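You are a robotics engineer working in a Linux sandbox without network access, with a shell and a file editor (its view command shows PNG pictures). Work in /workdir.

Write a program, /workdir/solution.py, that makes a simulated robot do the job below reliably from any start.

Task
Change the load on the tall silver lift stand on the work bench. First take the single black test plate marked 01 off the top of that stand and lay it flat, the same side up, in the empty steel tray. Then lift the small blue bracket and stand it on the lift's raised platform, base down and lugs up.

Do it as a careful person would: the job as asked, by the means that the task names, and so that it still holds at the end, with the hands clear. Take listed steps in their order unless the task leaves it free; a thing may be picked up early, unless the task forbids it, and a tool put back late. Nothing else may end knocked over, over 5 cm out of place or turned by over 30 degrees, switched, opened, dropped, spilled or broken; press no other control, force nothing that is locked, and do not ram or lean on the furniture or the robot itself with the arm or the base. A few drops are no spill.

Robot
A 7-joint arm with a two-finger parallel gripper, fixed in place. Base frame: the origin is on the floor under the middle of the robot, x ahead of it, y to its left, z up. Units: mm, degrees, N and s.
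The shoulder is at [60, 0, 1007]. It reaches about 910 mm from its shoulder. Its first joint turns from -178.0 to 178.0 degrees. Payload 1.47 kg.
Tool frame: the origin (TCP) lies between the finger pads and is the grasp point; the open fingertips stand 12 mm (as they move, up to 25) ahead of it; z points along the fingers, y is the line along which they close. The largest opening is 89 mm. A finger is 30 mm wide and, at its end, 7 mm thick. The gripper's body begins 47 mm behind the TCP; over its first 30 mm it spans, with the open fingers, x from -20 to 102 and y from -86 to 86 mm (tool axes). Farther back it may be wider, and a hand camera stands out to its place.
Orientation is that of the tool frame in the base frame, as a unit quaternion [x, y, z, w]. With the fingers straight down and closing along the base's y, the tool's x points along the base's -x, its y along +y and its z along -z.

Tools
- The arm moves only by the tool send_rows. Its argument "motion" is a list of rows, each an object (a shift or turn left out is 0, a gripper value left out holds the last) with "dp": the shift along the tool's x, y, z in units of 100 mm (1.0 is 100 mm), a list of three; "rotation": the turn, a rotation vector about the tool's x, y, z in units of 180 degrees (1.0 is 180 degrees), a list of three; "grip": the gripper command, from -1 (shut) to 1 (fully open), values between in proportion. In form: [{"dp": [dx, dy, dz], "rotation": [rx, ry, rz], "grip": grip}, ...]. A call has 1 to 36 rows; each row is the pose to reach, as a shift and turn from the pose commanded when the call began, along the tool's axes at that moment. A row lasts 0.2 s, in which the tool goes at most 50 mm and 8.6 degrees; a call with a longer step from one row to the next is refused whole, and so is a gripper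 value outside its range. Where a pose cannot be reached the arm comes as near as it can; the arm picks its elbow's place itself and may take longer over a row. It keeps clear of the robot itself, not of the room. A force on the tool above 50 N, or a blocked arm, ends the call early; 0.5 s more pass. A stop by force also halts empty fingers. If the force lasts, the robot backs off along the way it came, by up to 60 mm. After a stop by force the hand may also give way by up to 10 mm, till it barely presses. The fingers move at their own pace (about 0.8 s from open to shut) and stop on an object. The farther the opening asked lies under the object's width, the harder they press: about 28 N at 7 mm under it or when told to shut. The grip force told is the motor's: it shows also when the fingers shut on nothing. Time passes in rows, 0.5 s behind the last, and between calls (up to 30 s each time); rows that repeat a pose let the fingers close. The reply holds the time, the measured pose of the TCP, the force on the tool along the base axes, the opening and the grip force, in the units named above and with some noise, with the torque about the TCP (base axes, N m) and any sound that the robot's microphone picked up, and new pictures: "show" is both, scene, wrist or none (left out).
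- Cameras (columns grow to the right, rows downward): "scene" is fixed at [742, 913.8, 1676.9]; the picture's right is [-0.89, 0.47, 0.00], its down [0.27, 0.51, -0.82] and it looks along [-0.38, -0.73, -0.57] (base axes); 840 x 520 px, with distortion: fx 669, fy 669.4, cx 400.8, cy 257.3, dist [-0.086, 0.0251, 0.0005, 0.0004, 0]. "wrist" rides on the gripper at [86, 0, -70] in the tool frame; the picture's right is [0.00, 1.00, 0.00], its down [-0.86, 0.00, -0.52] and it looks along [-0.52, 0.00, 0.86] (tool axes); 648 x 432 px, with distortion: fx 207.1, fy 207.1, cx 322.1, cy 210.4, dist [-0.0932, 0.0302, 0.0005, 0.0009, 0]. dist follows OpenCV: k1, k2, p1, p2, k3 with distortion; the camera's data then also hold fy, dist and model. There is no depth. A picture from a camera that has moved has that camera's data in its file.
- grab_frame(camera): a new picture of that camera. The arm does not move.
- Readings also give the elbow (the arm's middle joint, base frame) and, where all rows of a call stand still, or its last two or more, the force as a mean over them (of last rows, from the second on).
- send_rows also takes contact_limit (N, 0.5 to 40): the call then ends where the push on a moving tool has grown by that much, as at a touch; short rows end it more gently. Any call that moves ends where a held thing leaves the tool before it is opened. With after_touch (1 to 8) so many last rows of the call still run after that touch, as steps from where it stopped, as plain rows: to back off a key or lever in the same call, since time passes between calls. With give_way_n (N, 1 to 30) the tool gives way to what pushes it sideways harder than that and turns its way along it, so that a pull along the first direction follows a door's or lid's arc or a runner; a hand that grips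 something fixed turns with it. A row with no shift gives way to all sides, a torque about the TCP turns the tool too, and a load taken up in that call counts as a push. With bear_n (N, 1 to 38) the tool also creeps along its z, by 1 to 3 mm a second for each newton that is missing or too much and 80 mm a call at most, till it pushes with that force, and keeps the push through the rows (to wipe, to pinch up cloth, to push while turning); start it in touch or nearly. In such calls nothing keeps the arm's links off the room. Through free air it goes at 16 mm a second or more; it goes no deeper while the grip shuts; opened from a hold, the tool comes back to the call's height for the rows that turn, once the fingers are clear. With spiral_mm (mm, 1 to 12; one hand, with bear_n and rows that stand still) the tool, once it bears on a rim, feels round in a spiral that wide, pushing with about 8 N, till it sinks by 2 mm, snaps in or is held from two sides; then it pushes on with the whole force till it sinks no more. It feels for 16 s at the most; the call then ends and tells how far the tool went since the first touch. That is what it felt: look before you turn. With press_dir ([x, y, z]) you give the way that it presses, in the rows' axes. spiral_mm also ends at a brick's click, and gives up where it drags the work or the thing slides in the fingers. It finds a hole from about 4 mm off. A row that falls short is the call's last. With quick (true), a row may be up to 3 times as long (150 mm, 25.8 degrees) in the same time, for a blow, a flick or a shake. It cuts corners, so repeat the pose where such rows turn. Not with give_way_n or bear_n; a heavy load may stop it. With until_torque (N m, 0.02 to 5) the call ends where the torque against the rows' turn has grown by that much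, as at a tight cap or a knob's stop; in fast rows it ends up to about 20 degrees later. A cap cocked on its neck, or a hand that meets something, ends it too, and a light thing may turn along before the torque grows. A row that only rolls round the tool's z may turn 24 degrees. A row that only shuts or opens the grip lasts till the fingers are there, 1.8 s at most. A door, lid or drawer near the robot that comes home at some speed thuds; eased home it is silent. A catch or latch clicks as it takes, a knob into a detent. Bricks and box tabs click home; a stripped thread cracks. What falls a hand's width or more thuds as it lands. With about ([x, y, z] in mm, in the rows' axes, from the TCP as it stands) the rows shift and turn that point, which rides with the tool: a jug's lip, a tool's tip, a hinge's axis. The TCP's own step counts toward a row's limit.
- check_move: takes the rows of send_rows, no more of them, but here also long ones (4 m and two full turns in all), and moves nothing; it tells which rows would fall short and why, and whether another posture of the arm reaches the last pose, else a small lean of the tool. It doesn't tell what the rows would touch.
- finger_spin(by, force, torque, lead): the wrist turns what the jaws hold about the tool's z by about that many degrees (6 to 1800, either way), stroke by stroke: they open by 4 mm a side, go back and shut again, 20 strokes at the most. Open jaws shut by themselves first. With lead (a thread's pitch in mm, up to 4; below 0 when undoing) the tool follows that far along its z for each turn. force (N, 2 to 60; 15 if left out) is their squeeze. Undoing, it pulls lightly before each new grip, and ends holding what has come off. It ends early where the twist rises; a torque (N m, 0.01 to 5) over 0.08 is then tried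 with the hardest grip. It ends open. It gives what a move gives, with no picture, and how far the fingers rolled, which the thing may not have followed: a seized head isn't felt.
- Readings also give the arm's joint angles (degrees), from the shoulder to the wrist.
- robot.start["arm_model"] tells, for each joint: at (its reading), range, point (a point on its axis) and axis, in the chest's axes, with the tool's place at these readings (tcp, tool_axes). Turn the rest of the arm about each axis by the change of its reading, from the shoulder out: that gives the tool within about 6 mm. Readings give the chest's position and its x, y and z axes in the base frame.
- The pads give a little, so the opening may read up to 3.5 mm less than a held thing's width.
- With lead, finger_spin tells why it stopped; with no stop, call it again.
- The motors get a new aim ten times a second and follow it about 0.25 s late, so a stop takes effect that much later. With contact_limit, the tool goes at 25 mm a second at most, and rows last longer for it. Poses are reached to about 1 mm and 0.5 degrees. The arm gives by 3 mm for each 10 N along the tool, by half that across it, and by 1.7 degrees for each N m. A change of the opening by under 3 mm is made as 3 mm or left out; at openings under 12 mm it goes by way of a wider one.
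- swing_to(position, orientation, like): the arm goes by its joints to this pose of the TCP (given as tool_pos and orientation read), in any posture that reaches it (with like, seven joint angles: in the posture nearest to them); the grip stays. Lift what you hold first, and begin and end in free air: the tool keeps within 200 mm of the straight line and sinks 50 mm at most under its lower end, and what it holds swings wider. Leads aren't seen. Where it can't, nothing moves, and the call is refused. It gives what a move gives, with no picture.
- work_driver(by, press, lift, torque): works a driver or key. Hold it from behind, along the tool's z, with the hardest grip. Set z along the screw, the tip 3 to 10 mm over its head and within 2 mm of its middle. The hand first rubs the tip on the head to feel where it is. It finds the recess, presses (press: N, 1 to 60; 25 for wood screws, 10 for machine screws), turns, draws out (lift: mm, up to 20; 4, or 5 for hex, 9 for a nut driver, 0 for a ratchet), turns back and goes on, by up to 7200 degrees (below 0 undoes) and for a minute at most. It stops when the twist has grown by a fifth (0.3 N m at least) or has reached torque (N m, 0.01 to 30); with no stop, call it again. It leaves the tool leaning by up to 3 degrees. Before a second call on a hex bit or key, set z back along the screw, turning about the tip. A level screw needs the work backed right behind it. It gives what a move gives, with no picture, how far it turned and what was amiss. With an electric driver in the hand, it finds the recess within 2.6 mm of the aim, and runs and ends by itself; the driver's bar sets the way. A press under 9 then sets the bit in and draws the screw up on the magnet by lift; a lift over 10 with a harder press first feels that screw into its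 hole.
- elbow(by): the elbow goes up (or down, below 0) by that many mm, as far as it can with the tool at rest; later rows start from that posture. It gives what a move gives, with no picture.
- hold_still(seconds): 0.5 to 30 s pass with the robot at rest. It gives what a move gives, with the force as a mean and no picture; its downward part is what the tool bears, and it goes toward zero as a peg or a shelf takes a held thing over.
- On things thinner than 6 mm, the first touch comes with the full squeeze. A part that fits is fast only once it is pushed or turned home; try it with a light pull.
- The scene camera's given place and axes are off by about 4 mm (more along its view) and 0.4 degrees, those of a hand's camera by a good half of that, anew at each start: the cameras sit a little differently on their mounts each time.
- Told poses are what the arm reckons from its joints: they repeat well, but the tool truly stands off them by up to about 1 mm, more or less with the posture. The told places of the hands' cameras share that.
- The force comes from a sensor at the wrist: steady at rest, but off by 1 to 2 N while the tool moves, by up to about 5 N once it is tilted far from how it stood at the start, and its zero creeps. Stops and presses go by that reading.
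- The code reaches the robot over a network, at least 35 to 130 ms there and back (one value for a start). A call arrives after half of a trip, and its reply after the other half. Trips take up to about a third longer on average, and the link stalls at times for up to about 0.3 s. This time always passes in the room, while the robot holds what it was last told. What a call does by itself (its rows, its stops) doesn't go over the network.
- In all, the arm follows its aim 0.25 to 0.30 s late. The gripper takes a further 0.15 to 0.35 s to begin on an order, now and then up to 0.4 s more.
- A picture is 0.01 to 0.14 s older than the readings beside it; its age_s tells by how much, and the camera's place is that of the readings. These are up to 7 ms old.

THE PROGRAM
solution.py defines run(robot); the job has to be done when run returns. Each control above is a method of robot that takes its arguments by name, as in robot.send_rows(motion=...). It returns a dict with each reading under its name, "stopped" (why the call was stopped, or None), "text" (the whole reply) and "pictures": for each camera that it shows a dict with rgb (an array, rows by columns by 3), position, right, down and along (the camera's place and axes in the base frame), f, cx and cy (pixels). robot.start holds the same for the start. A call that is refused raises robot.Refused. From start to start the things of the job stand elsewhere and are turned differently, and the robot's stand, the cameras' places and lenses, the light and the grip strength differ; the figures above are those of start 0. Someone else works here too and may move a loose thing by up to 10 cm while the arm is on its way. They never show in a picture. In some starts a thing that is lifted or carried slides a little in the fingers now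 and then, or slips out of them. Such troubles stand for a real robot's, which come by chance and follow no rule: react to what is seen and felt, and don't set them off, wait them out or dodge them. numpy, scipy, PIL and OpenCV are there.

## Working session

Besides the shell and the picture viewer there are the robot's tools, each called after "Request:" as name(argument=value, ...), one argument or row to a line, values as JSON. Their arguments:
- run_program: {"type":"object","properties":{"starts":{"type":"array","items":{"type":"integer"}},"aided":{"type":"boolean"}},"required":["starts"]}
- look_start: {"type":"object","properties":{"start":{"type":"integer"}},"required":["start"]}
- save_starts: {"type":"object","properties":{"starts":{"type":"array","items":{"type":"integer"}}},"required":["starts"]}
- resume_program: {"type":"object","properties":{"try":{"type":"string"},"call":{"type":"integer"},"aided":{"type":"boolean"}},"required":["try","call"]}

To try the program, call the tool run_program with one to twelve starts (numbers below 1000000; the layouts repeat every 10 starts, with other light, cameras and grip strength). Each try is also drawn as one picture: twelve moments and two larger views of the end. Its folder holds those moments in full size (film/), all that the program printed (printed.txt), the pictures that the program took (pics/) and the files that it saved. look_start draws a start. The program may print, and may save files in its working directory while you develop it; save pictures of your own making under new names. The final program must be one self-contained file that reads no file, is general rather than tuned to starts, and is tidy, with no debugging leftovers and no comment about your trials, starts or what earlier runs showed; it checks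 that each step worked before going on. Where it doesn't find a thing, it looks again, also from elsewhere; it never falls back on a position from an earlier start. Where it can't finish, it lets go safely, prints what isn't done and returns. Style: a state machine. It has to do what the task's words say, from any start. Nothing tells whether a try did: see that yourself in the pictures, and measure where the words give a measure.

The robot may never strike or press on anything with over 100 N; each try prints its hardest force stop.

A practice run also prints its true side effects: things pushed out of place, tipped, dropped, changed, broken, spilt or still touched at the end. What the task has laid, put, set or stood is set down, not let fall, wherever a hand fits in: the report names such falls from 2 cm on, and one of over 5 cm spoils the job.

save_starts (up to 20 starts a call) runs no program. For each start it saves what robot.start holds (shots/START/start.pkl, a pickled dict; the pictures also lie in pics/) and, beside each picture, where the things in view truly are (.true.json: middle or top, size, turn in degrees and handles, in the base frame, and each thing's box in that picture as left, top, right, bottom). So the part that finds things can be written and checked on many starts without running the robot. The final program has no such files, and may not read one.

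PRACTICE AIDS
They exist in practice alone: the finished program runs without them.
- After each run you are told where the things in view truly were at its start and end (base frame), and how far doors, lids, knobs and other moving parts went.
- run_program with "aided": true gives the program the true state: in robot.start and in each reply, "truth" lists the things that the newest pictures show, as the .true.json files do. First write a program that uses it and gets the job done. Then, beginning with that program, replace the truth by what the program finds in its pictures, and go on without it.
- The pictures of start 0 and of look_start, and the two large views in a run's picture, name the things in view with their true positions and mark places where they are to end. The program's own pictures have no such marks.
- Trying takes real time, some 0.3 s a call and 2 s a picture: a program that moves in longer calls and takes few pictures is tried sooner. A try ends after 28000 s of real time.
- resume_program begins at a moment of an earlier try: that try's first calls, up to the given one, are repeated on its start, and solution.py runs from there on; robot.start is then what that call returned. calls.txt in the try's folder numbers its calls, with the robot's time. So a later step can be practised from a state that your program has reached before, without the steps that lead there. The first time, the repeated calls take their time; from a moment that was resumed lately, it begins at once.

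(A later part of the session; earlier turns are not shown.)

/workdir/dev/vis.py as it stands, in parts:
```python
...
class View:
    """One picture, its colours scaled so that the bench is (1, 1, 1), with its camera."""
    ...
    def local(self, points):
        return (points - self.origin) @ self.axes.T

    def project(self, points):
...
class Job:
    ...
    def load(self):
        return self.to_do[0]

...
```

Request:
run_program(
  starts=[100,101,102,103,104,105,106,107,108,109],
)

```text
start 100: the program ran to its end; ended at 118 s after 75 calls; force stops 0; side effects: none; picture: runs/022_start100/film.png
truly, at the start (base frame, mm): black test plate middle [597.0, 514.0, 1216.0], turned -43.0 degrees; parts tray top [333.0, 363.0, 903.0], turned -64.0 degrees; small blue bracket middle [533.0, 88.0, 919.0], turned 169.0 degrees; lift platen top top [597.0, 514.0, 1213.0], turned -45.0 degrees
truly, at the end (base frame, mm): black test plate middle [332.0, 362.0, 906.0], turned 25.0 degrees; parts tray top [333.0, 363.0, 903.0], turned -64.0 degrees; small blue bracket middle [597.0, 515.0, 1232.0], turned -135.0 degrees; lift platen top top [597.0, 514.0, 1213.0], turned -45.0 degrees; lift platen middle [597.0, 514.0, 1181.0], slid to 99.8 (shut 0.0, open 100.0)
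truly, parts that move: lift platen slides from 0 (shut) to 100 (open) mm: 100 at the start, 99.8 to 100 on the way, 99.8 at the end; air vent button slides from 0 (shut) to 3 (open) mm: -0 at the start, -0 to -0 on the way, -0 at the end; air start button slides from 0 (shut) to 3 (open) mm: -0 at the start, -0 to -0 on the way, -0 at the end; lift lever turns from -25 (shut) to 25 (open) degrees: 25 at the start, 25 to 25 on the way, 25 at the end

start 101: the program ran to its end; ended at 122 s after 81 calls; force stops 0; side effects: none; picture: runs/022_start101/film.png
truly, at the start (base frame, mm): black test plate middle [561.0, 408.0, 1216.0], turned -43.0 degrees; parts tray top [214.0, 302.0, 903.0], turned 30.0 degrees; small blue bracket middle [332.0, 133.0, 919.0], turned 26.0 degrees; lift platen top top [561.0, 408.0, 1213.0], turned -45.0 degrees
truly, at the end (base frame, mm): black test plate middle [215.0, 303.0, 906.0], turned 30.0 degrees; parts tray top [214.0, 302.0, 903.0], turned 30.0 degrees; small blue bracket middle [562.0, 409.0, 1232.0], turned 45.0 degrees; lift platen top top [561.0, 408.0, 1213.0], turned -45.0 degrees; lift platen middle [561.0, 408.0, 1181.0], slid to 99.6 (shut 0.0, open 100.0)
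truly, parts that move: lift platen slides from 0 (shut) to 100 (open) mm: 100 at the start, 99.6 to 100 on the way, 99.6 at the end; air start button slides from 0 (shut) to 3 (open) mm: -0 at the start, -0 to -0 on the way, -0 at the end; air vent button slides from 0 (shut) to 3 (open) mm: -0 at the start, -0 to -0 on the way, -0 at the end; lift lever turns from -25 (shut) to 25 (open) degrees: 25 at the start, 25 to 25 on the way, 25 at the end

start 102: the program ran to its end; ended at 112 s after 65 calls; force stops 0; side effects: none; picture: runs/022_start102/film.png
truly, at the start (base frame, mm): black test plate middle [526.0, 443.0, 1216.0], turned -43.0 degrees; parts tray top [327.0, 314.0, 903.0], turned 141.0 degrees; small blue bracket middle [407.0, 91.0, 919.0], turned 141.0 degrees; lift platen top top [526.0, 443.0, 1213.0], turned -45.0 degrees; lift platen middle [526.0, 443.0, 1181.0], slid to 100.0 (shut 0.0, open 100.0)
truly, at the end (base frame, mm): black test plate middle [326.0, 314.0, 906.0], turned -39.0 degrees; parts tray top [327.0, 314.0, 903.0], turned 141.0 degrees; small blue bracket middle [526.0, 443.0, 1232.0], turned -135.0 degrees; lift platen top top [526.0, 443.0, 1213.0], turned -45.0 degrees; lift platen middle [526.0, 443.0, 1181.0], slid to 99.8 (shut 0.0, open 100.0)
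truly, parts that move: lift platen slides from 0 (shut) to 100 (open) mm: 100 at the start, 99.8 to 100 on the way, 99.8 at the end; air start button slides from 0 (shut) to 3 (open) mm: -0 at the start, -0 to -0 on the way, -0 at the end; air vent button slides from 0 (shut) to 3 (open) mm: -0 at the start, -0 to -0 on the way, -0 at the end; lift lever turns from -25 (shut) to 25 (open) degrees: 25 at the start, 25 to 25 on the way, 25 at the end

start 103: the program ran to its end; ended at 113 s after 67 calls; force stops 0; side effects: none; picture: runs/022_start103/film.png
truly, at the start (base frame, mm): black test plate middle [491.0, 478.0, 1216.0], turned -43.0 degrees; parts tray top [254.0, 459.0, 903.0], turned 58.0 degrees; small blue bracket middle [394.0, 180.0, 919.0], turned 42.0 degrees; lift platen top top [491.0, 478.0, 1213.0], turned -45.0 degrees
truly, at the end (base frame, mm): black test plate middle [254.0, 458.0, 906.0], turned -32.0 degrees; parts tray top [254.0, 459.0, 903.0], turned 58.0 degrees; small blue bracket middle [490.0, 480.0, 1232.0], turned 45.0 degrees; lift platen top top [491.0, 478.0, 1213.0], turned -45.0 degrees; lift platen middle [491.0, 478.0, 1180.0], slid to 99.4 (shut 0.0, open 100.0)
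truly, parts that move: lift platen slides from 0 (shut) to 100 (open) mm: 100 at the start, 99.4 to 100 on the way, 99.4 at the end; air start button slides from 0 (shut) to 3 (open) mm: -0 at the start, -0 to -0 on the way, -0 at the end; air vent button slides from 0 (shut) to 3 (open) mm: -0 at the start, -0 to -0 on the way, -0 at the end; lift lever turns from -25 (shut) to 25 (open) degrees: 25 at the start, 25 to 25 on the way, 25 at the end; pusher slides from 0 (shut) to 112 (open) mm: 0 at the start, 0 to 0 on the way, 0 at the end

start 104: the program ran to its end; ended at 121 s after 71 calls; force stops 0; side effects: none; picture: runs/022_start104/film.png
truly, at the start (base frame, mm): black test plate middle [561.0, 478.0, 1216.0], turned -43.0 degrees; parts tray top [406.0, 450.0, 903.0], turned 123.0 degrees; small blue bracket middle [573.0, -15.0, 919.0], turned 7.0 degrees; lift platen top top [561.0, 478.0, 1213.0], turned -45.0 degrees
truly, at the end (base frame, mm): black test plate middle [405.0, 451.0, 906.0], turned -58.0 degrees; parts tray top [406.0, 450.0, 903.0], turned 123.0 degrees; small blue bracket middle [561.0, 481.0, 1232.0], turned 45.0 degrees; lift platen top top [561.0, 478.0, 1213.0], turned -45.0 degrees; lift platen middle [561.0, 478.0, 1181.0], slid to 99.7 (shut 0.0, open 100.0)
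truly, parts that move: lift platen slides from 0 (shut) to 100 (open) mm: 100 at the start, 99.7 to 100 on the way, 99.7 at the end; air start button slides from 0 (shut) to 3 (open) mm: -0 at the start, -0 to -0 on the way, -0 at the end; air vent button slides from 0 (shut) to 3 (open) mm: -0 at the start, -0 to -0 on the way, -0 at the end; lift lever turns from -25 (shut) to 25 (open) degrees: 25 at the start, 25 to 25 on the way, 25 at the end

start 105: the program ran to its end; ended at 118 s after 69 calls; force stops 0; side effects: none; picture: runs/022_start105/film.png
truly, at the start (base frame, mm): black test plate middle [561.0, 478.0, 1216.0], turned -43.0 degrees; parts tray top [330.0, 381.0, 903.0], turned -133.0 degrees; small blue bracket middle [532.0, 77.0, 919.0], turned -17.0 degrees; lift platen top top [561.0, 478.0, 1213.0], turned -45.0 degrees
truly, at the end (base frame, mm): black test plate middle [331.0, 381.0, 906.0], turned 47.0 degrees; parts tray top [330.0, 381.0, 903.0], turned -133.0 degrees; small blue bracket middle [561.0, 479.0, 1232.0], turned 45.0 degrees; lift platen top top [561.0, 478.0, 1213.0], turned -45.0 degrees; lift platen middle [561.0, 478.0, 1181.0], slid to 99.8 (shut 0.0, open 100.0)
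truly, parts that move: lift platen slides from 0 (shut) to 100 (open) mm: 100 at the start, 99.8 to 100 on the way, 99.8 at the end; air start button slides from 0 (shut) to 3 (open) mm: -0 at the start, -0 to -0 on the way, -0 at the end; air vent button slides from 0 (shut) to 3 (open) mm: -0 at the start, -0 to -0 on the way, -0 at the end; lift lever turns from -25 (shut) to 25 (open) degrees: 25 at the start, 25 to 25 on the way, 25 at the end

start 106: the program ran to its end; ended at 240 s after 152 calls; force stops 0; side effects: none; picture: runs/022_start106/film.png
truly, at the start (base frame, mm): black test plate middle [526.0, 443.0, 1216.0], turned -43.0 degrees; parts tray top [175.0, 377.0, 903.0], turned 137.0 degrees; small blue bracket middle [245.0, 234.0, 919.0], turned -140.0 degrees; lift platen top top [526.0, 443.0, 1213.0], turned -45.0 degrees; lift platen middle [526.0, 443.0, 1181.0], slid to 100.0 (shut 0.0, open 100.0)
truly, at the end (base frame, mm): black test plate middle [174.0, 376.0, 906.0], turned 47.0 degrees; parts tray top [175.0, 377.0, 903.0], turned 137.0 degrees; small blue bracket middle [527.0, 444.0, 1232.0], turned 45.0 degrees; lift platen top top [526.0, 443.0, 1213.0], turned -45.0 degrees; lift platen middle [526.0, 443.0, 1181.0], slid to 99.5 (shut 0.0, open 100.0)
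truly, parts that move: lift platen slides from 0 (shut) to 100 (open) mm: 100 at the start, 99.5 to 100 on the way, 99.5 at the end; air start button slides from 0 (shut) to 3 (open) mm: -0 at the start, -0 to -0 on the way, -0 at the end; air vent button slides from 0 (shut) to 3 (open) mm: -0 at the start, -0 to -0 on the way, -0 at the end; lift lever turns from -25 (shut) to 25 (open) degrees: 25 at the start, 25 to 25 on the way, 25 at the end; pusher slides from 0 (shut) to 112 (open) mm: 0 at the start, 0 to 0 on the way, 0 at the end
PICK: the test plate left the fingers
CARRY: the blue bracket left the fingers
PICK: the blue bracket left the fingers

start 107: the program ran to its end; ended at 187 s after 106 calls; force stops 0; side effects: none; picture: runs/022_start107/film.png
truly, at the start (base frame, mm): black test plate middle [491.0, 478.0, 1216.0], turned -43.0 degrees; parts tray top [290.0, 266.0, 903.0], turned 53.0 degrees; small blue bracket middle [472.0, -52.0, 919.0], turned -61.0 degrees; lift platen top top [491.0, 478.0, 1213.0], turned -45.0 degrees; lift platen middle [491.0, 478.0, 1181.0], slid to 100.0 (shut 0.0, open 100.0); steel parts tray middle [290.0, 266.0, 911.0], turned 53.0 degrees
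truly, at the end (base frame, mm): black test plate middle [289.0, 265.0, 906.0], turned 54.0 degrees; parts tray top [290.0, 266.0, 903.0], turned 53.0 degrees; small blue bracket middle [490.0, 477.0, 1232.0], turned 45.0 degrees; lift platen top top [491.0, 478.0, 1213.0], turned -45.0 degrees; lift platen middle [491.0, 478.0, 1181.0], slid to 99.7 (shut 0.0, open 100.0)
truly, parts that move: lift platen slides from 0 (shut) to 100 (open) mm: 100 at the start, 99.7 to 100 on the way, 99.7 at the end; air start button slides from 0 (shut) to 3 (open) mm: -0 at the start, -0 to -0 on the way, -0 at the end; air vent button slides from 0 (shut) to 3 (open) mm: -0 at the start, -0 to -0 on the way, -0 at the end; lift lever turns from -25 (shut) to 25 (open) degrees: 25 at the start, 25 to 25 on the way, 25 at the end
CARRY: the blue bracket left the fingers
PICK: the blue bracket left the fingers

start 108: the program ran to its end; ended at 151 s after 85 calls; force stops 0; side effects: none; picture: runs/022_start108/film.png
truly, at the start (base frame, mm): black test plate middle [597.0, 514.0, 1216.0], turned -43.0 degrees; parts tray top [204.0, 421.0, 903.0], turned 170.0 degrees; small blue bracket middle [321.0, 270.0, 919.0], turned -34.0 degrees; lift platen top top [597.0, 514.0, 1213.0], turned -45.0 degrees; lift platen middle [597.0, 514.0, 1181.0], slid to 100.0 (shut 0.0, open 100.0)
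truly, at the end (base frame, mm): black test plate middle [204.0, 420.0, 906.0], turned 80.0 degrees; parts tray top [204.0, 421.0, 903.0], turned 170.0 degrees; small blue bracket middle [597.0, 515.0, 1232.0], turned -135.0 degrees; lift platen top top [597.0, 514.0, 1213.0], turned -45.0 degrees; lift platen middle [597.0, 514.0, 1181.0], slid to 99.5 (shut 0.0, open 100.0)
truly, parts that move: lift platen slides from 0 (shut) to 100 (open) mm: 100 at the start, 99.5 to 100 on the way, 99.5 at the end; air start button slides from 0 (shut) to 3 (open) mm: -0 at the start, -0 to -0 on the way, -0 at the end; air vent button slides from 0 (shut) to 3 (open) mm: -0 at the start, -0 to -0 on the way, -0 at the end; lift lever turns from -25 (shut) to 25 (open) degrees: 25 at the start, 25 to 25 on the way, 25 at the end; pusher slides from 0 (shut) to 112 (open) mm: 0 at the start, 0 to 0 on the way, 0 at the end
PICK: the blue bracket is not where it was

start 109: the program ran to its end; ended at 238 s after 139 calls; force stops 0; side effects: none; picture: runs/022_start109/film.png
truly, at the start (base frame, mm): black test plate middle [561.0, 408.0, 1216.0], turned -43.0 degrees; parts tray top [312.0, 359.0, 903.0], turned -125.0 degrees; small blue bracket middle [354.0, 35.0, 919.0], turned -57.0 degrees; lift platen top top [561.0, 408.0, 1213.0], turned -45.0 degrees; lift platen middle [561.0, 408.0, 1181.0], slid to 100.0 (shut 0.0, open 100.0)
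truly, at the end (base frame, mm): black test plate middle [312.0, 359.0, 906.0], turned -35.0 degrees; parts tray top [312.0, 359.0, 903.0], turned -125.0 degrees; small blue bracket middle [561.0, 409.0, 1232.0], turned 45.0 degrees; lift platen top top [561.0, 408.0, 1213.0], turned -45.0 degrees; lift platen middle [561.0, 408.0, 1181.0], slid to 99.8 (shut 0.0, open 100.0)
truly, parts that move: lift platen slides from 0 (shut) to 100 (open) mm: 100 at the start, 99.8 to 100 on the way, 99.8 at the end; air start button slides from 0 (shut) to 3 (open) mm: -0 at the start, -0 to -0 on the way, -0 at the end; air vent button slides from 0 (shut) to 3 (open) mm: -0 at the start, -0 to -0 on the way, -0 at the end; lift lever turns from -25 (shut) to 25 (open) degrees: 25 at the start, 25 to 25 on the way, 25 at the end; pusher slides from 0 (shut) to 112 (open) mm: 0 at the start, 0 to 0 on the way, 0 at the end
PICK: the fingers met something on their way to the test plate
PICK: the blue bracket left the fingers
CARRY: the blue bracket left the fingers
PICK: the blue bracket left the fingers
```

View /workdir/runs/022_start106/film.png

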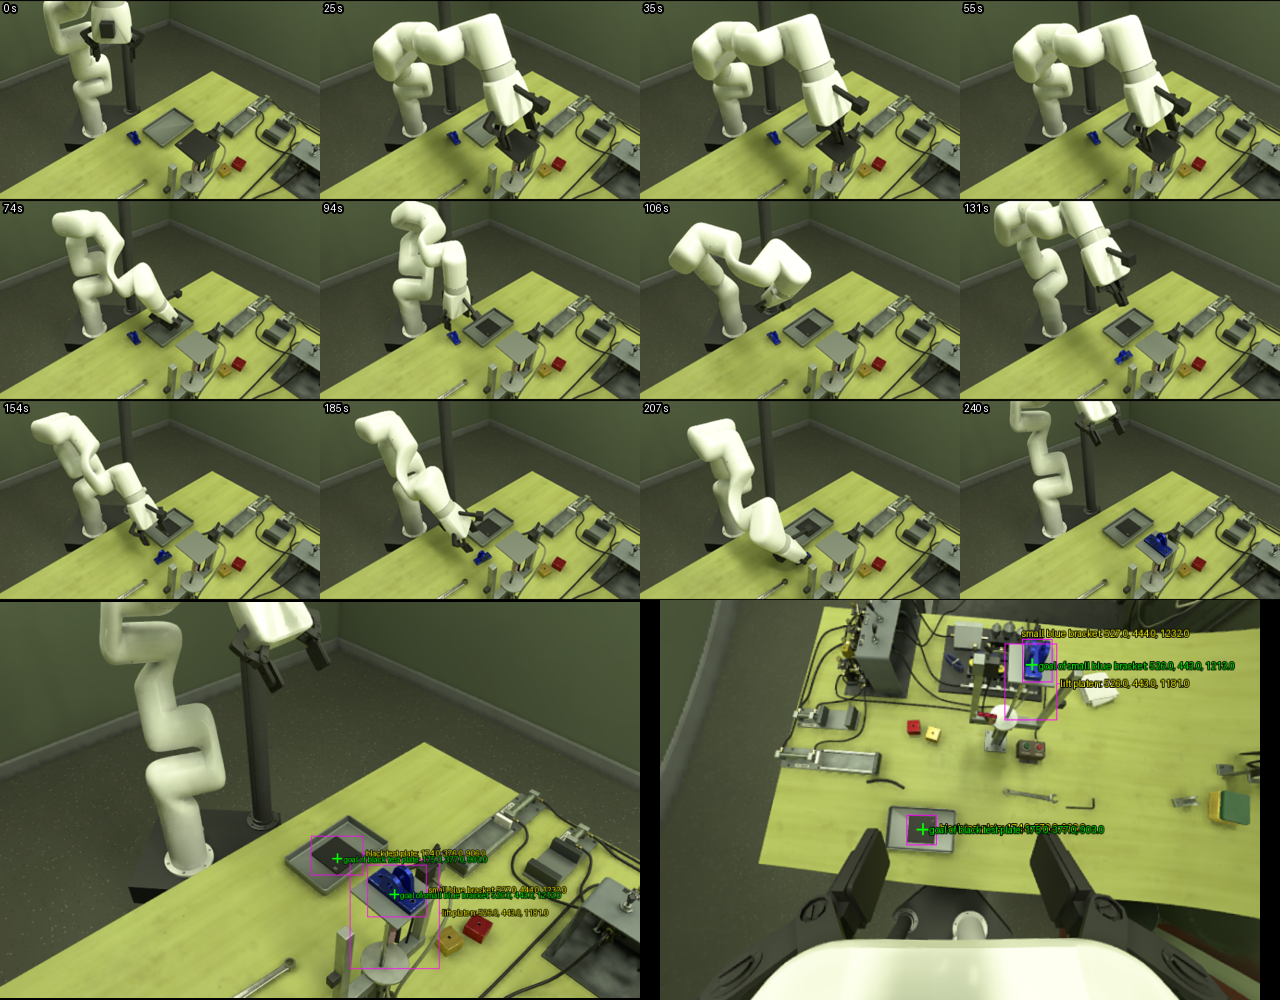

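```bash
cd /workdir && ls runs/022_start106 runs/022_start106/film; ls runs/022_start106/pics | tail -8; for s in 100 101 102 103 104 105 106 107 108 109; do echo "== $s"; cat runs/022_start$s/printed.txt; done
```

```text
runs/022_start106:
calls.txt
film
film.png
pics
printed.txt
solution.py

runs/022_start106/film:
00_0s.png
01_25s.png
02_35s.png
03_55s.png
04_74s.png
05_94s.png
06_106s.png
07_131s.png
08_154s.png
09_185s.png
10_207s.png
11_240s.png
171_wrist.json
171_wrist.png
174_wrist.json
174_wrist.png
178_wrist.json
178_wrist.png
181_wrist.json
181_wrist.png
== 100
== 101
== 102
== 103
== 104
== 105
== 106
PICK: the test plate left the fingers
CARRY: the blue bracket left the fingers
PICK: the blue bracket left the fingers
== 107
CARRY: the blue bracket left the fingers
PICK: the blue bracket left the fingers
== 108
PICK: the blue bracket is not where it was
== 109
PICK: the fingers met something on their way to the test plate
PICK: the blue bracket left the fingers
CARRY: the blue bracket left the fingers
PICK: the blue bracket left the fingers
```

```bash
cd /workdir && cat runs/022_start100/pics/$(ls runs/022_start100/pics | grep json | tail -1); echo; cat > dev/endcheck.py <<'EOF'
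import sys, glob, json, re
import numpy as np, cv2
sys.path.insert(0, '/workdir/dev')
import vis
run, out = sys.argv[1], sys.argv[2]
ends = json.loads(sys.argv[3])
rows = []
for s, (plate, bracket) in ends.items():
    files = sorted(glob.glob(f'/workdir/runs/{run}_start{s}/pics/*_wrist.json'))
    views = []
    for f in files:
        d = json.load(open(f)); d['rgb'] = cv2.imread(f[:-5] + '.png')[..., ::-1]
        views.append((f, d, vis.View(d)))
    def crop(d, v, p, r):
        loc = v.local(np.array([p], float))[0]
        u = v.project(np.array([p], float))[0]
        h = r * v.focus[0] / loc[2]
        M = np.float32([[h / 100, 0, u[0] - h], [0, h / 100, u[1] - h]])
        return cv2.warpAffine(np.ascontiguousarray(d['rgb'][..., ::-1]), M, (200, 200), flags=cv2.WARP_INVERSE_MAP | cv2.INTER_CUBIC)
    near = [(f, d, v) for f, d, v in views if np.linalg.norm(v.origin - plate) < 260 and abs(v.local(np.array([plate], float))[0][:2]).max() < 90]
    a = crop(*near[-1][1:], plate, 75)
    b = crop(*views[-3][1:], bracket, 70)
    cv2.putText(a, s, (3, 15), 0, 0.55, (0, 255, 255), 1)
    rows.append(np.vstack([a, b]))
while len(rows) % 5: rows.append(np.zeros_like(rows[0]))
cv2.imwrite(out, np.vstack([np.hstack(rows[i:i + 5]) for i in range(0, len(rows), 5)]))
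EOF
python3 dev/endcheck.py 022 pics/end022.png '{"100":[[332,362,908],[597,515,1232]],"101":[[215,303,908],[562,409,1232]],"102":[[326,314,908],[526,443,1232]],"103":[[254,458,908],[490,480,1232]],"104":[[405,451,908],[561,481,1232]],"105":[[331,381,908],[561,479,1232]],"106":[[174,376,908],[527,444,1232]],"107":[[289,265,908],[490,477,1232]],"108":[[204,420,908],[597,515,1232]],"109":[[312,359,908],[561,409,1232]]}'
```

```text
{"position": [264.3, 319.6, 1478.0], "right": [0.7727, -0.6349, -0.0005], "down": [-0.6276, -0.7636, -0.1515], "along": [0.0958, 0.1174, -0.9884], "f": 207.1, "cx": 322.1, "cy": 210.4, "fy": 207.1, "dist": [-0.0932, 0.0302, 0.0005, 0.0009, 0], "model": "radial", "age_s": 0.125}
```

View /workdir/pics/end022.png

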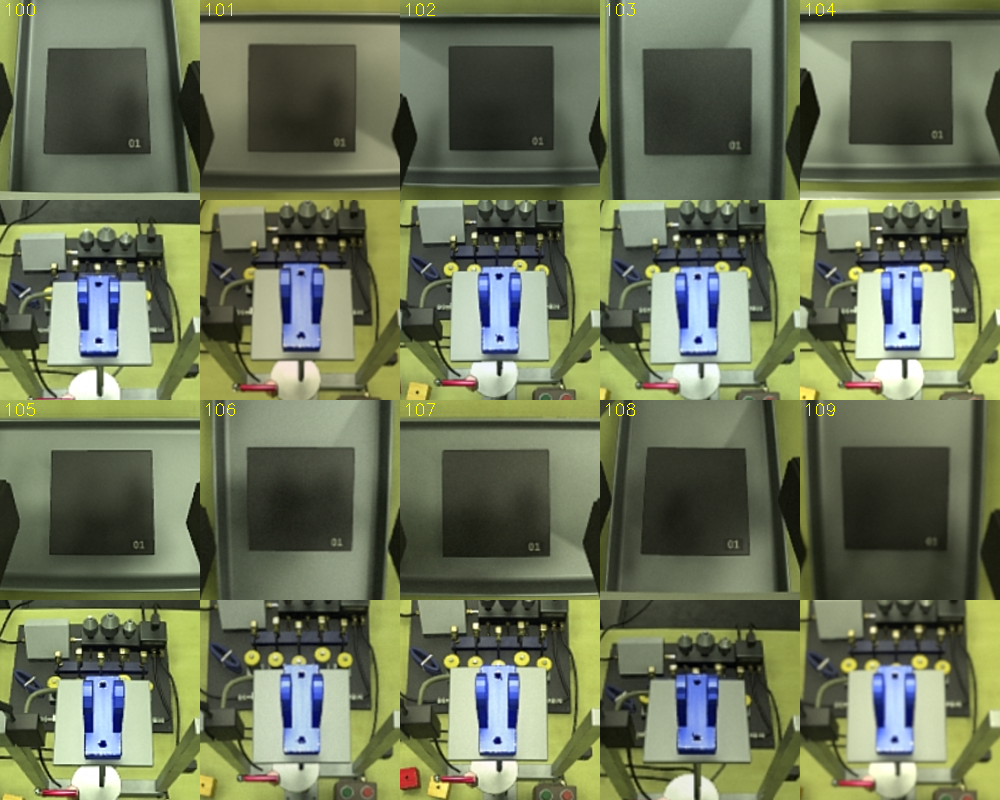

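```bash
cd /workdir && head -45 runs/022_start109/calls.txt | cut -c1-260; ls runs/022_start109/pics | grep png | head -20
```

```text
1 1.2 s check_move
2 7.2 s send_rows
3 7.2 s grab_frame
4 7.5 s check_move
5 9.5 s send_rows
6 9.6 s grab_frame
7 18.0 s check_move
8 20.5 s send_rows
9 21.5 s send_rows
10 21.6 s grab_frame
11 23.9 s send_rows
12 24.0 s grab_frame
13 24.9 s send_rows
14 26.0 s send_rows
15 26.8 s send_rows
16 28.2 s send_rows
17 29.1 s send_rows
18 31.3 s send_rows
19 31.4 s check_move
20 34.0 s send_rows
21 35.6 s send_rows
22 35.7 s grab_frame
23 35.9 s check_move
24 38.3 s send_rows
25 38.4 s grab_frame
26 46.4 s check_move
27 49.2 s send_rows
28 50.8 s send_rows
29 50.8 s grab_frame
30 53.1 s send_rows
31 53.2 s grab_frame
32 54.1 s send_rows
33 54.9 s send_rows
34 56.4 s send_rows
35 59.0 s send_rows
36 61.0 s send_rows
37 62.8 s send_rows
38 65.0 s send_rows
39 65.4 s check_move
40 68.6 s send_rows
41 70.6 s send_rows
42 70.7 s grab_frame
43 72.0 s send_rows
44 74.2 s send_rows
45 77.1 s send_rows
000_scene.png
000_wrist.png
004_wrist.png
007_wrist.png
012_wrist.png
015_wrist.png
027_wrist.png
030_wrist.png
035_wrist.png
038_wrist.png
052_wrist.png
062_wrist.png
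067_wrist.png
070_wrist.png
076_wrist.png
087_wrist.png
090_wrist.png
095_wrist.png
102_wrist.png
109_wrist.png
```

View /workdir/runs/022_start109/film.png

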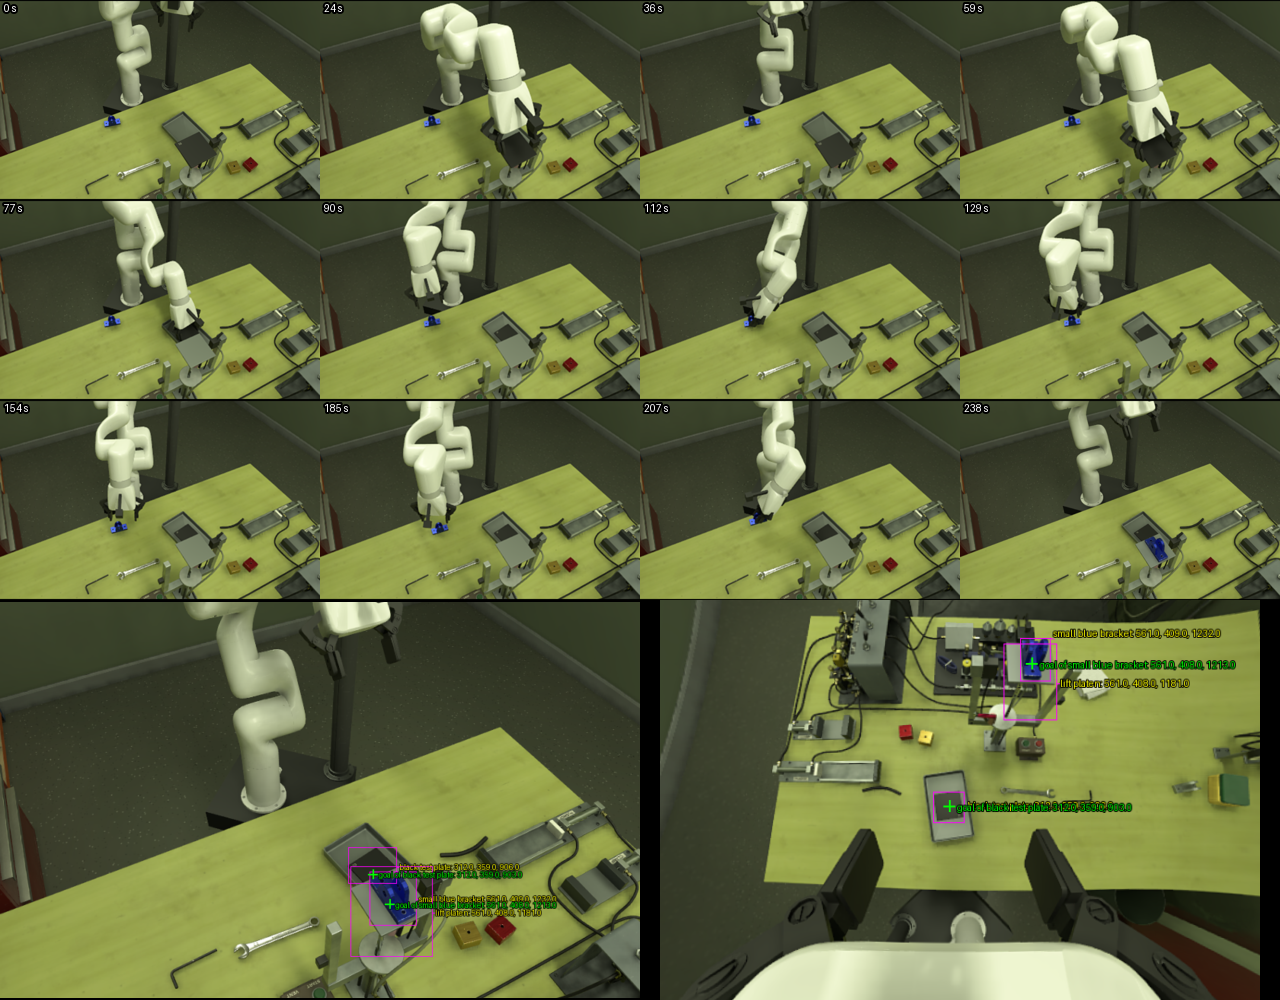

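Request:
run_program(
  starts=[110,111,112,113,114,115,116,117,118,119,120,121],
)

```text
start 110: the program ran to its end; ended at 123 s after 76 calls; force stops 0; side effects: none; picture: runs/023_start110/film.png
truly, at the start (base frame, mm): black test plate middle [597.0, 514.0, 1216.0], turned -43.0 degrees; parts tray top [333.0, 363.0, 903.0], turned -64.0 degrees; small blue bracket middle [533.0, 88.0, 919.0], turned 169.0 degrees; lift platen top top [597.0, 514.0, 1213.0], turned -45.0 degrees
truly, at the end (base frame, mm): black test plate middle [334.0, 363.0, 906.0], turned 26.0 degrees; parts tray top [333.0, 363.0, 903.0], turned -64.0 degrees; small blue bracket middle [595.0, 514.0, 1232.0], turned -135.0 degrees; lift platen top top [597.0, 514.0, 1213.0], turned -45.0 degrees; lift platen middle [597.0, 514.0, 1181.0], slid to 99.7 (shut 0.0, open 100.0)
truly, parts that move: lift platen slides from 0 (shut) to 100 (open) mm: 100 at the start, 99.7 to 100 on the way, 99.7 at the end; air start button slides from 0 (shut) to 3 (open) mm: -0 at the start, -0 to -0 on the way, -0 at the end; air vent button slides from 0 (shut) to 3 (open) mm: -0 at the start, -0 to -0 on the way, -0 at the end; lift lever turns from -25 (shut) to 25 (open) degrees: 25 at the start, 25 to 25 on the way, 25 at the end

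start 111: the program ran to its end; ended at 131 s after 81 calls; force stops 0; side effects: none; picture: runs/023_start111/film.png
truly, at the start (base frame, mm): black test plate middle [561.0, 408.0, 1216.0], turned -43.0 degrees; parts tray top [214.0, 302.0, 903.0], turned 30.0 degrees; small blue bracket middle [332.0, 133.0, 919.0], turned 26.0 degrees; lift platen top top [561.0, 408.0, 1213.0], turned -45.0 degrees; lift platen middle [561.0, 408.0, 1181.0], slid to 100.0 (shut 0.0, open 100.0)
truly, at the end (base frame, mm): black test plate middle [214.0, 301.0, 906.0], turned 30.0 degrees; parts tray top [214.0, 302.0, 903.0], turned 30.0 degrees; small blue bracket middle [561.0, 409.0, 1232.0], turned 45.0 degrees; lift platen top top [561.0, 408.0, 1213.0], turned -45.0 degrees; lift platen middle [561.0, 408.0, 1181.0], slid to 99.6 (shut 0.0, open 100.0)
truly, parts that move: lift platen slides from 0 (shut) to 100 (open) mm: 100 at the start, 99.6 to 100 on the way, 99.6 at the end; air start button slides from 0 (shut) to 3 (open) mm: -0 at the start, -0 to -0 on the way, -0 at the end; air vent button slides from 0 (shut) to 3 (open) mm: -0 at the start, -0 to -0 on the way, -0 at the end; lift lever turns from -25 (shut) to 25 (open) degrees: 25 at the start, 25 to 25 on the way, 25 at the end

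start 112: the program ran to its end; ended at 114 s after 68 calls; force stops 0; side effects: none; picture: runs/023_start112/film.png
truly, at the start (base frame, mm): black test plate middle [526.0, 443.0, 1216.0], turned -43.0 degrees; parts tray top [327.0, 314.0, 903.0], turned 141.0 degrees; small blue bracket middle [407.0, 91.0, 919.0], turned 141.0 degrees; lift platen top top [526.0, 443.0, 1213.0], turned -45.0 degrees; lift platen middle [526.0, 443.0, 1181.0], slid to 100.0 (shut 0.0, open 100.0); steel parts tray middle [327.0, 314.0, 911.0], turned 141.0 degrees
truly, at the end (base frame, mm): black test plate middle [327.0, 313.0, 906.0], turned -39.0 degrees; parts tray top [327.0, 314.0, 903.0], turned 141.0 degrees; small blue bracket middle [528.0, 445.0, 1232.0], turned -134.0 degrees; lift platen top top [526.0, 443.0, 1213.0], turned -45.0 degrees; lift platen middle [526.0, 443.0, 1181.0], slid to 99.7 (shut 0.0, open 100.0)
truly, parts that move: lift platen slides from 0 (shut) to 100 (open) mm: 100 at the start, 99.7 to 100 on the way, 99.7 at the end; air start button slides from 0 (shut) to 3 (open) mm: -0 at the start, -0 to -0 on the way, -0 at the end; air vent button slides from 0 (shut) to 3 (open) mm: -0 at the start, -0 to -0 on the way, -0 at the end; lift lever turns from -25 (shut) to 25 (open) degrees: 25 at the start, 25 to 25 on the way, 25 at the end

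start 113: the program ran to its end; ended at 183 s after 115 calls; force stops 0; side effects: none; picture: runs/023_start113/film.png
truly, at the start (base frame, mm): black test plate middle [491.0, 478.0, 1216.0], turned -43.0 degrees; parts tray top [254.0, 459.0, 903.0], turned 58.0 degrees; small blue bracket middle [394.0, 180.0, 919.0], turned 42.0 degrees; lift platen top top [491.0, 478.0, 1213.0], turned -45.0 degrees; lift platen middle [491.0, 478.0, 1181.0], slid to 100.0 (shut 0.0, open 100.0)
truly, at the end (base frame, mm): black test plate middle [251.0, 461.0, 906.0], turned -32.0 degrees; parts tray top [250.0, 460.0, 903.0], turned 58.0 degrees; small blue bracket middle [490.0, 478.0, 1232.0], turned 46.0 degrees; lift platen top top [491.0, 478.0, 1213.0], turned -45.0 degrees; lift platen middle [491.0, 478.0, 1181.0], slid to 99.6 (shut 0.0, open 100.0)
truly, parts that move: lift platen slides from 0 (shut) to 100 (open) mm: 100 at the start, 99.6 to 100 on the way, 99.6 at the end; air vent button slides from 0 (shut) to 3 (open) mm: -0 at the start, -0 to -0 on the way, -0 at the end; air start button slides from 0 (shut) to 3 (open) mm: -0 at the start, -0 to -0 on the way, -0 at the end; lift lever turns from -25 (shut) to 25 (open) degrees: 25 at the start, 25 to 25 on the way, 25 at the end
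PICK: the test plate left the fingers
PICK: the test plate left the fingers

start 114: the program ran to its end; ended at 141 s after 96 calls; force stops 0; side effects: none; picture: runs/023_start114/film.png
truly, at the start (base frame, mm): black test plate middle [561.0, 478.0, 1216.0], turned -43.0 degrees; parts tray top [406.0, 450.0, 903.0], turned 123.0 degrees; small blue bracket middle [573.0, -15.0, 919.0], turned 7.0 degrees; lift platen top top [561.0, 478.0, 1213.0], turned -45.0 degrees
truly, at the end (base frame, mm): black test plate middle [405.0, 449.0, 906.0], turned -58.0 degrees; parts tray top [406.0, 450.0, 903.0], turned 123.0 degrees; small blue bracket middle [562.0, 479.0, 1232.0], turned 45.0 degrees; lift platen top top [561.0, 478.0, 1213.0], turned -45.0 degrees; lift platen middle [561.0, 478.0, 1181.0], slid to 99.8 (shut 0.0, open 100.0)
truly, parts that move: lift platen slides from 0 (shut) to 100 (open) mm: 100 at the start, 99.8 to 100 on the way, 99.8 at the end; air start button slides from 0 (shut) to 3 (open) mm: -0 at the start, -0 to -0 on the way, -0 at the end; air vent button slides from 0 (shut) to 3 (open) mm: -0 at the start, -0 to -0 on the way, -0 at the end; lift lever turns from -25 (shut) to 25 (open) degrees: 25 at the start, 25 to 25 on the way, 25 at the end
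PICK: the blue bracket is not where it was

start 115: the program ran to its end; ended at 146 s after 88 calls; force stops 0; side effects: none; picture: runs/023_start115/film.png
truly, at the start (base frame, mm): black test plate middle [561.0, 478.0, 1216.0], turned -43.0 degrees; parts tray top [330.0, 381.0, 903.0], turned -133.0 degrees; small blue bracket middle [532.0, 77.0, 919.0], turned -17.0 degrees; lift platen top top [561.0, 478.0, 1213.0], turned -45.0 degrees; lift platen middle [561.0, 478.0, 1181.0], slid to 100.0 (shut 0.0, open 100.0)
truly, at the end (base frame, mm): black test plate middle [330.0, 381.0, 906.0], turned -43.0 degrees; parts tray top [330.0, 381.0, 903.0], turned -133.0 degrees; small blue bracket middle [561.0, 479.0, 1232.0], turned 45.0 degrees; lift platen top top [561.0, 478.0, 1213.0], turned -45.0 degrees; lift platen middle [561.0, 478.0, 1181.0], slid to 99.8 (shut 0.0, open 100.0)
truly, parts that move: lift platen slides from 0 (shut) to 100 (open) mm: 100 at the start, 99.8 to 100 on the way, 99.8 at the end; air start button slides from 0 (shut) to 3 (open) mm: -0 at the start, -0 to -0 on the way, -0 at the end; air vent button slides from 0 (shut) to 3 (open) mm: -0 at the start, -0 to -0 on the way, -0 at the end; lift lever turns from -25 (shut) to 25 (open) degrees: 25 at the start, 25 to 25 on the way, 25 at the end
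PICK: the fingers did not close on the blue bracket

start 116: the program ran to its end; ended at 160 s after 102 calls; force stops 0; side effects: none; picture: runs/023_start116/film.png
truly, at the start (base frame, mm): black test plate middle [526.0, 443.0, 1216.0], turned -43.0 degrees; parts tray top [175.0, 377.0, 903.0], turned 137.0 degrees; small blue bracket middle [245.0, 234.0, 919.0], turned -140.0 degrees; lift platen top top [526.0, 443.0, 1213.0], turned -45.0 degrees
truly, at the end (base frame, mm): black test plate middle [174.0, 377.0, 906.0], turned -42.0 degrees; parts tray top [175.0, 377.0, 903.0], turned 137.0 degrees; small blue bracket middle [526.0, 444.0, 1232.0], turned 45.0 degrees; lift platen top top [526.0, 443.0, 1213.0], turned -45.0 degrees; lift platen middle [526.0, 443.0, 1181.0], slid to 99.6 (shut 0.0, open 100.0)
truly, parts that move: lift platen slides from 0 (shut) to 100 (open) mm: 100 at the start, 99.6 to 100 on the way, 99.6 at the end; air start button slides from 0 (shut) to 3 (open) mm: -0 at the start, -0 to -0 on the way, -0 at the end; air vent button slides from 0 (shut) to 3 (open) mm: -0 at the start, -0 to -0 on the way, -0 at the end; lift lever turns from -25 (shut) to 25 (open) degrees: 25 at the start, 25 to 25 on the way, 25 at the end; pusher slides from 0 (shut) to 112 (open) mm: 0 at the start, 0 to 0 on the way, 0 at the end
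PICK: the blue bracket is not where it was

start 117: the program ran to its end; ended at 139 s after 87 calls; force stops 0; side effects: none; picture: runs/023_start117/film.png
truly, at the start (base frame, mm): black test plate middle [491.0, 478.0, 1216.0], turned -43.0 degrees; parts tray top [290.0, 266.0, 903.0], turned 53.0 degrees; small blue bracket middle [472.0, -52.0, 919.0], turned -61.0 degrees; lift platen top top [491.0, 478.0, 1213.0], turned -45.0 degrees
truly, at the end (base frame, mm): black test plate middle [288.0, 266.0, 906.0], turned -126.0 degrees; parts tray top [290.0, 266.0, 903.0], turned 53.0 degrees; small blue bracket middle [490.0, 479.0, 1232.0], turned 44.0 degrees; lift platen top top [491.0, 478.0, 1213.0], turned -45.0 degrees; lift platen middle [491.0, 478.0, 1181.0], slid to 99.7 (shut 0.0, open 100.0)
truly, parts that move: lift platen slides from 0 (shut) to 100 (open) mm: 100 at the start, 99.7 to 100 on the way, 99.7 at the end; air start button slides from 0 (shut) to 3 (open) mm: -0 at the start, -0 to -0 on the way, -0 at the end; air vent button slides from 0 (shut) to 3 (open) mm: -0 at the start, -0 to -0 on the way, -0 at the end; lift lever turns from -25 (shut) to 25 (open) degrees: 25 at the start, 25 to 25 on the way, 25 at the end
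PICK: the blue bracket is not where it was

start 118: the program ran to its end; ended at 126 s after 69 calls; force stops 0; side effects: none; picture: runs/023_start118/film.png
truly, at the start (base frame, mm): black test plate middle [597.0, 514.0, 1216.0], turned -43.0 degrees; parts tray top [204.0, 421.0, 903.0], turned 170.0 degrees; small blue bracket middle [321.0, 270.0, 919.0], turned -34.0 degrees; lift platen top top [597.0, 514.0, 1213.0], turned -45.0 degrees
truly, at the end (base frame, mm): black test plate middle [203.0, 420.0, 906.0], turned 80.0 degrees; parts tray top [204.0, 421.0, 903.0], turned 170.0 degrees; small blue bracket middle [597.0, 516.0, 1232.0], turned -135.0 degrees; lift platen top top [597.0, 514.0, 1213.0], turned -45.0 degrees; lift platen middle [597.0, 514.0, 1181.0], slid to 99.8 (shut 0.0, open 100.0)
truly, parts that move: lift platen slides from 0 (shut) to 100 (open) mm: 100 at the start, 99.8 to 100 on the way, 99.8 at the end; air vent button slides from 0 (shut) to 3 (open) mm: -0 at the start, -0 to -0 on the way, -0 at the end; air start button slides from 0 (shut) to 3 (open) mm: -0 at the start, -0 to -0 on the way, -0 at the end; lift lever turns from -25 (shut) to 25 (open) degrees: 25 at the start, 25 to 25 on the way, 25 at the end; pusher slides from 0 (shut) to 112 (open) mm: 0 at the start, 0 to 0 on the way, 0 at the end

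start 119: the program ran to its end; ended at 114 s after 69 calls; force stops 0; side effects: none; picture: runs/023_start119/film.png
truly, at the start (base frame, mm): black test plate middle [561.0, 408.0, 1216.0], turned -43.0 degrees; parts tray top [312.0, 359.0, 903.0], turned -125.0 degrees; small blue bracket middle [354.0, 35.0, 919.0], turned -57.0 degrees; lift platen top top [561.0, 408.0, 1213.0], turned -45.0 degrees
truly, at the end (base frame, mm): black test plate middle [312.0, 358.0, 906.0], turned -35.0 degrees; parts tray top [312.0, 359.0, 903.0], turned -125.0 degrees; small blue bracket middle [559.0, 406.0, 1232.0], turned 45.0 degrees; lift platen top top [561.0, 408.0, 1213.0], turned -45.0 degrees; lift platen middle [561.0, 408.0, 1181.0], slid to 99.8 (shut 0.0, open 100.0)
truly, parts that move: lift platen slides from 0 (shut) to 100 (open) mm: 100 at the start, 99.8 to 100 on the way, 99.8 at the end; air start button slides from 0 (shut) to 3 (open) mm: -0 at the start, -0 to -0 on the way, -0 at the end; air vent button slides from 0 (shut) to 3 (open) mm: -0 at the start, -0 to -0 on the way, -0 at the end; lift lever turns from -25 (shut) to 25 (open) degrees: 25 at the start, 25 to 25 on the way, 25 at the end; pusher slides from 0 (shut) to 112 (open) mm: 0 at the start, 0 to 0 on the way, 0 at the end

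start 120: the program ran to its end; ended at 118 s after 67 calls; force stops 0; side effects: none; picture: runs/023_start120/film.png
truly, at the start (base frame, mm): black test plate middle [597.0, 514.0, 1216.0], turned -43.0 degrees; parts tray top [333.0, 363.0, 903.0], turned -64.0 degrees; small blue bracket middle [533.0, 88.0, 919.0], turned 169.0 degrees; lift platen top top [597.0, 514.0, 1213.0], turned -45.0 degrees
truly, at the end (base frame, mm): black test plate middle [332.0, 363.0, 906.0], turned -64.0 degrees; parts tray top [333.0, 363.0, 903.0], turned -64.0 degrees; small blue bracket middle [598.0, 514.0, 1232.0], turned -135.0 degrees; lift platen top top [597.0, 514.0, 1213.0], turned -45.0 degrees; lift platen middle [597.0, 514.0, 1181.0], slid to 99.5 (shut 0.0, open 100.0)
truly, parts that move: lift platen slides from 0 (shut) to 100 (open) mm: 100 at the start, 99.5 to 100 on the way, 99.5 at the end; air start button slides from 0 (shut) to 3 (open) mm: -0 at the start, -0 to -0 on the way, -0 at the end; air vent button slides from 0 (shut) to 3 (open) mm: -0 at the start, -0 to -0 on the way, -0 at the end; lift lever turns from -25 (shut) to 25 (open) degrees: 25 at the start, 25 to 25 on the way, 25 at the end

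start 121: the program ran to its end; ended at 219 s after 142 calls; force stops 0; side effects: none; picture: runs/023_start121/film.png
truly, at the start (base frame, mm): black test plate middle [561.0, 407.0, 1216.0], turned -43.0 degrees; parts tray top [214.0, 302.0, 903.0], turned 30.0 degrees; small blue bracket middle [332.0, 133.0, 919.0], turned 26.0 degrees; lift platen top top [561.0, 407.0, 1213.0], turned -45.0 degrees; lift platen middle [561.0, 407.0, 1181.0], slid to 100.0 (shut 0.0, open 100.0)
truly, at the end (base frame, mm): black test plate middle [214.0, 302.0, 906.0], turned 30.0 degrees; parts tray top [214.0, 302.0, 903.0], turned 30.0 degrees; small blue bracket middle [562.0, 409.0, 1232.0], turned 135.0 degrees; lift platen top top [561.0, 407.0, 1213.0], turned -45.0 degrees; lift platen middle [561.0, 407.0, 1181.0], slid to 99.8 (shut 0.0, open 100.0)
truly, parts that move: lift platen slides from 0 (shut) to 100 (open) mm: 100 at the start, 99.8 to 100 on the way, 99.8 at the end; air start button slides from 0 (shut) to 3 (open) mm: -0 at the start, -0 to -0 on the way, -0 at the end; air vent button slides from 0 (shut) to 3 (open) mm: -0 at the start, -0 to -0 on the way, -0 at the end; lift lever turns from -25 (shut) to 25 (open) degrees: 25 at the start, 25 to 25 on the way, 25 at the end
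PICK: the blue bracket is not where it was
PICK: the fingers did not close on the blue bracket
PICK: the blue bracket left the fingers
```

```bash
cd /workdir && python3 dev/endcheck.py 023 pics/end023.png '{"110":[[334,363,908],[595,514,1232]],"111":[[214,301,908],[561,409,1232]],"112":[[327,313,908],[528,445,1232]],"113":[[251,461,908],[490,478,1232]],"114":[[405,449,908],[562,479,1232]],"115":[[330,381,908],[561,479,1232]],"116":[[174,377,908],[526,444,1232]],"117":[[288,266,908],[490,479,1232]],"118":[[203,420,908],[597,516,1232]],"119":[[312,358,908],[559,406,1232]],"120":[[332,363,908],[598,514,1232]],"121":[[214,302,908],[562,409,1232]]}'
cat > dev/strip.py <<'EOF'
import sys, glob, cv2, numpy as np
run, out, a, b = sys.argv[1], sys.argv[2], int(sys.argv[3]), int(sys.argv[4])
files = sorted(glob.glob(f'/workdir/runs/{run}/pics/*_wrist.png'))[a:b]
ims = []
for f in files:
    im = cv2.resize(cv2.imread(f), None, fx=0.62, fy=0.62, interpolation=cv2.INTER_AREA)
    cv2.putText(im, f.split('/')[-1][:3], (3, 18), 0, 0.6, (0, 0, 255), 2); ims.append(im)
while len(ims) % 4: ims.append(np.zeros_like(ims[0]))
cv2.imwrite(out, np.vstack([np.hstack(ims[i:i + 4]) for i in range(0, len(ims), 4)]))
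EOF
python3 dev/strip.py 023_start115 pics/s115.png 7 19; python3 dev/strip.py 023_start121 pics/s121.png 7 27
```

```text
(no output)
```

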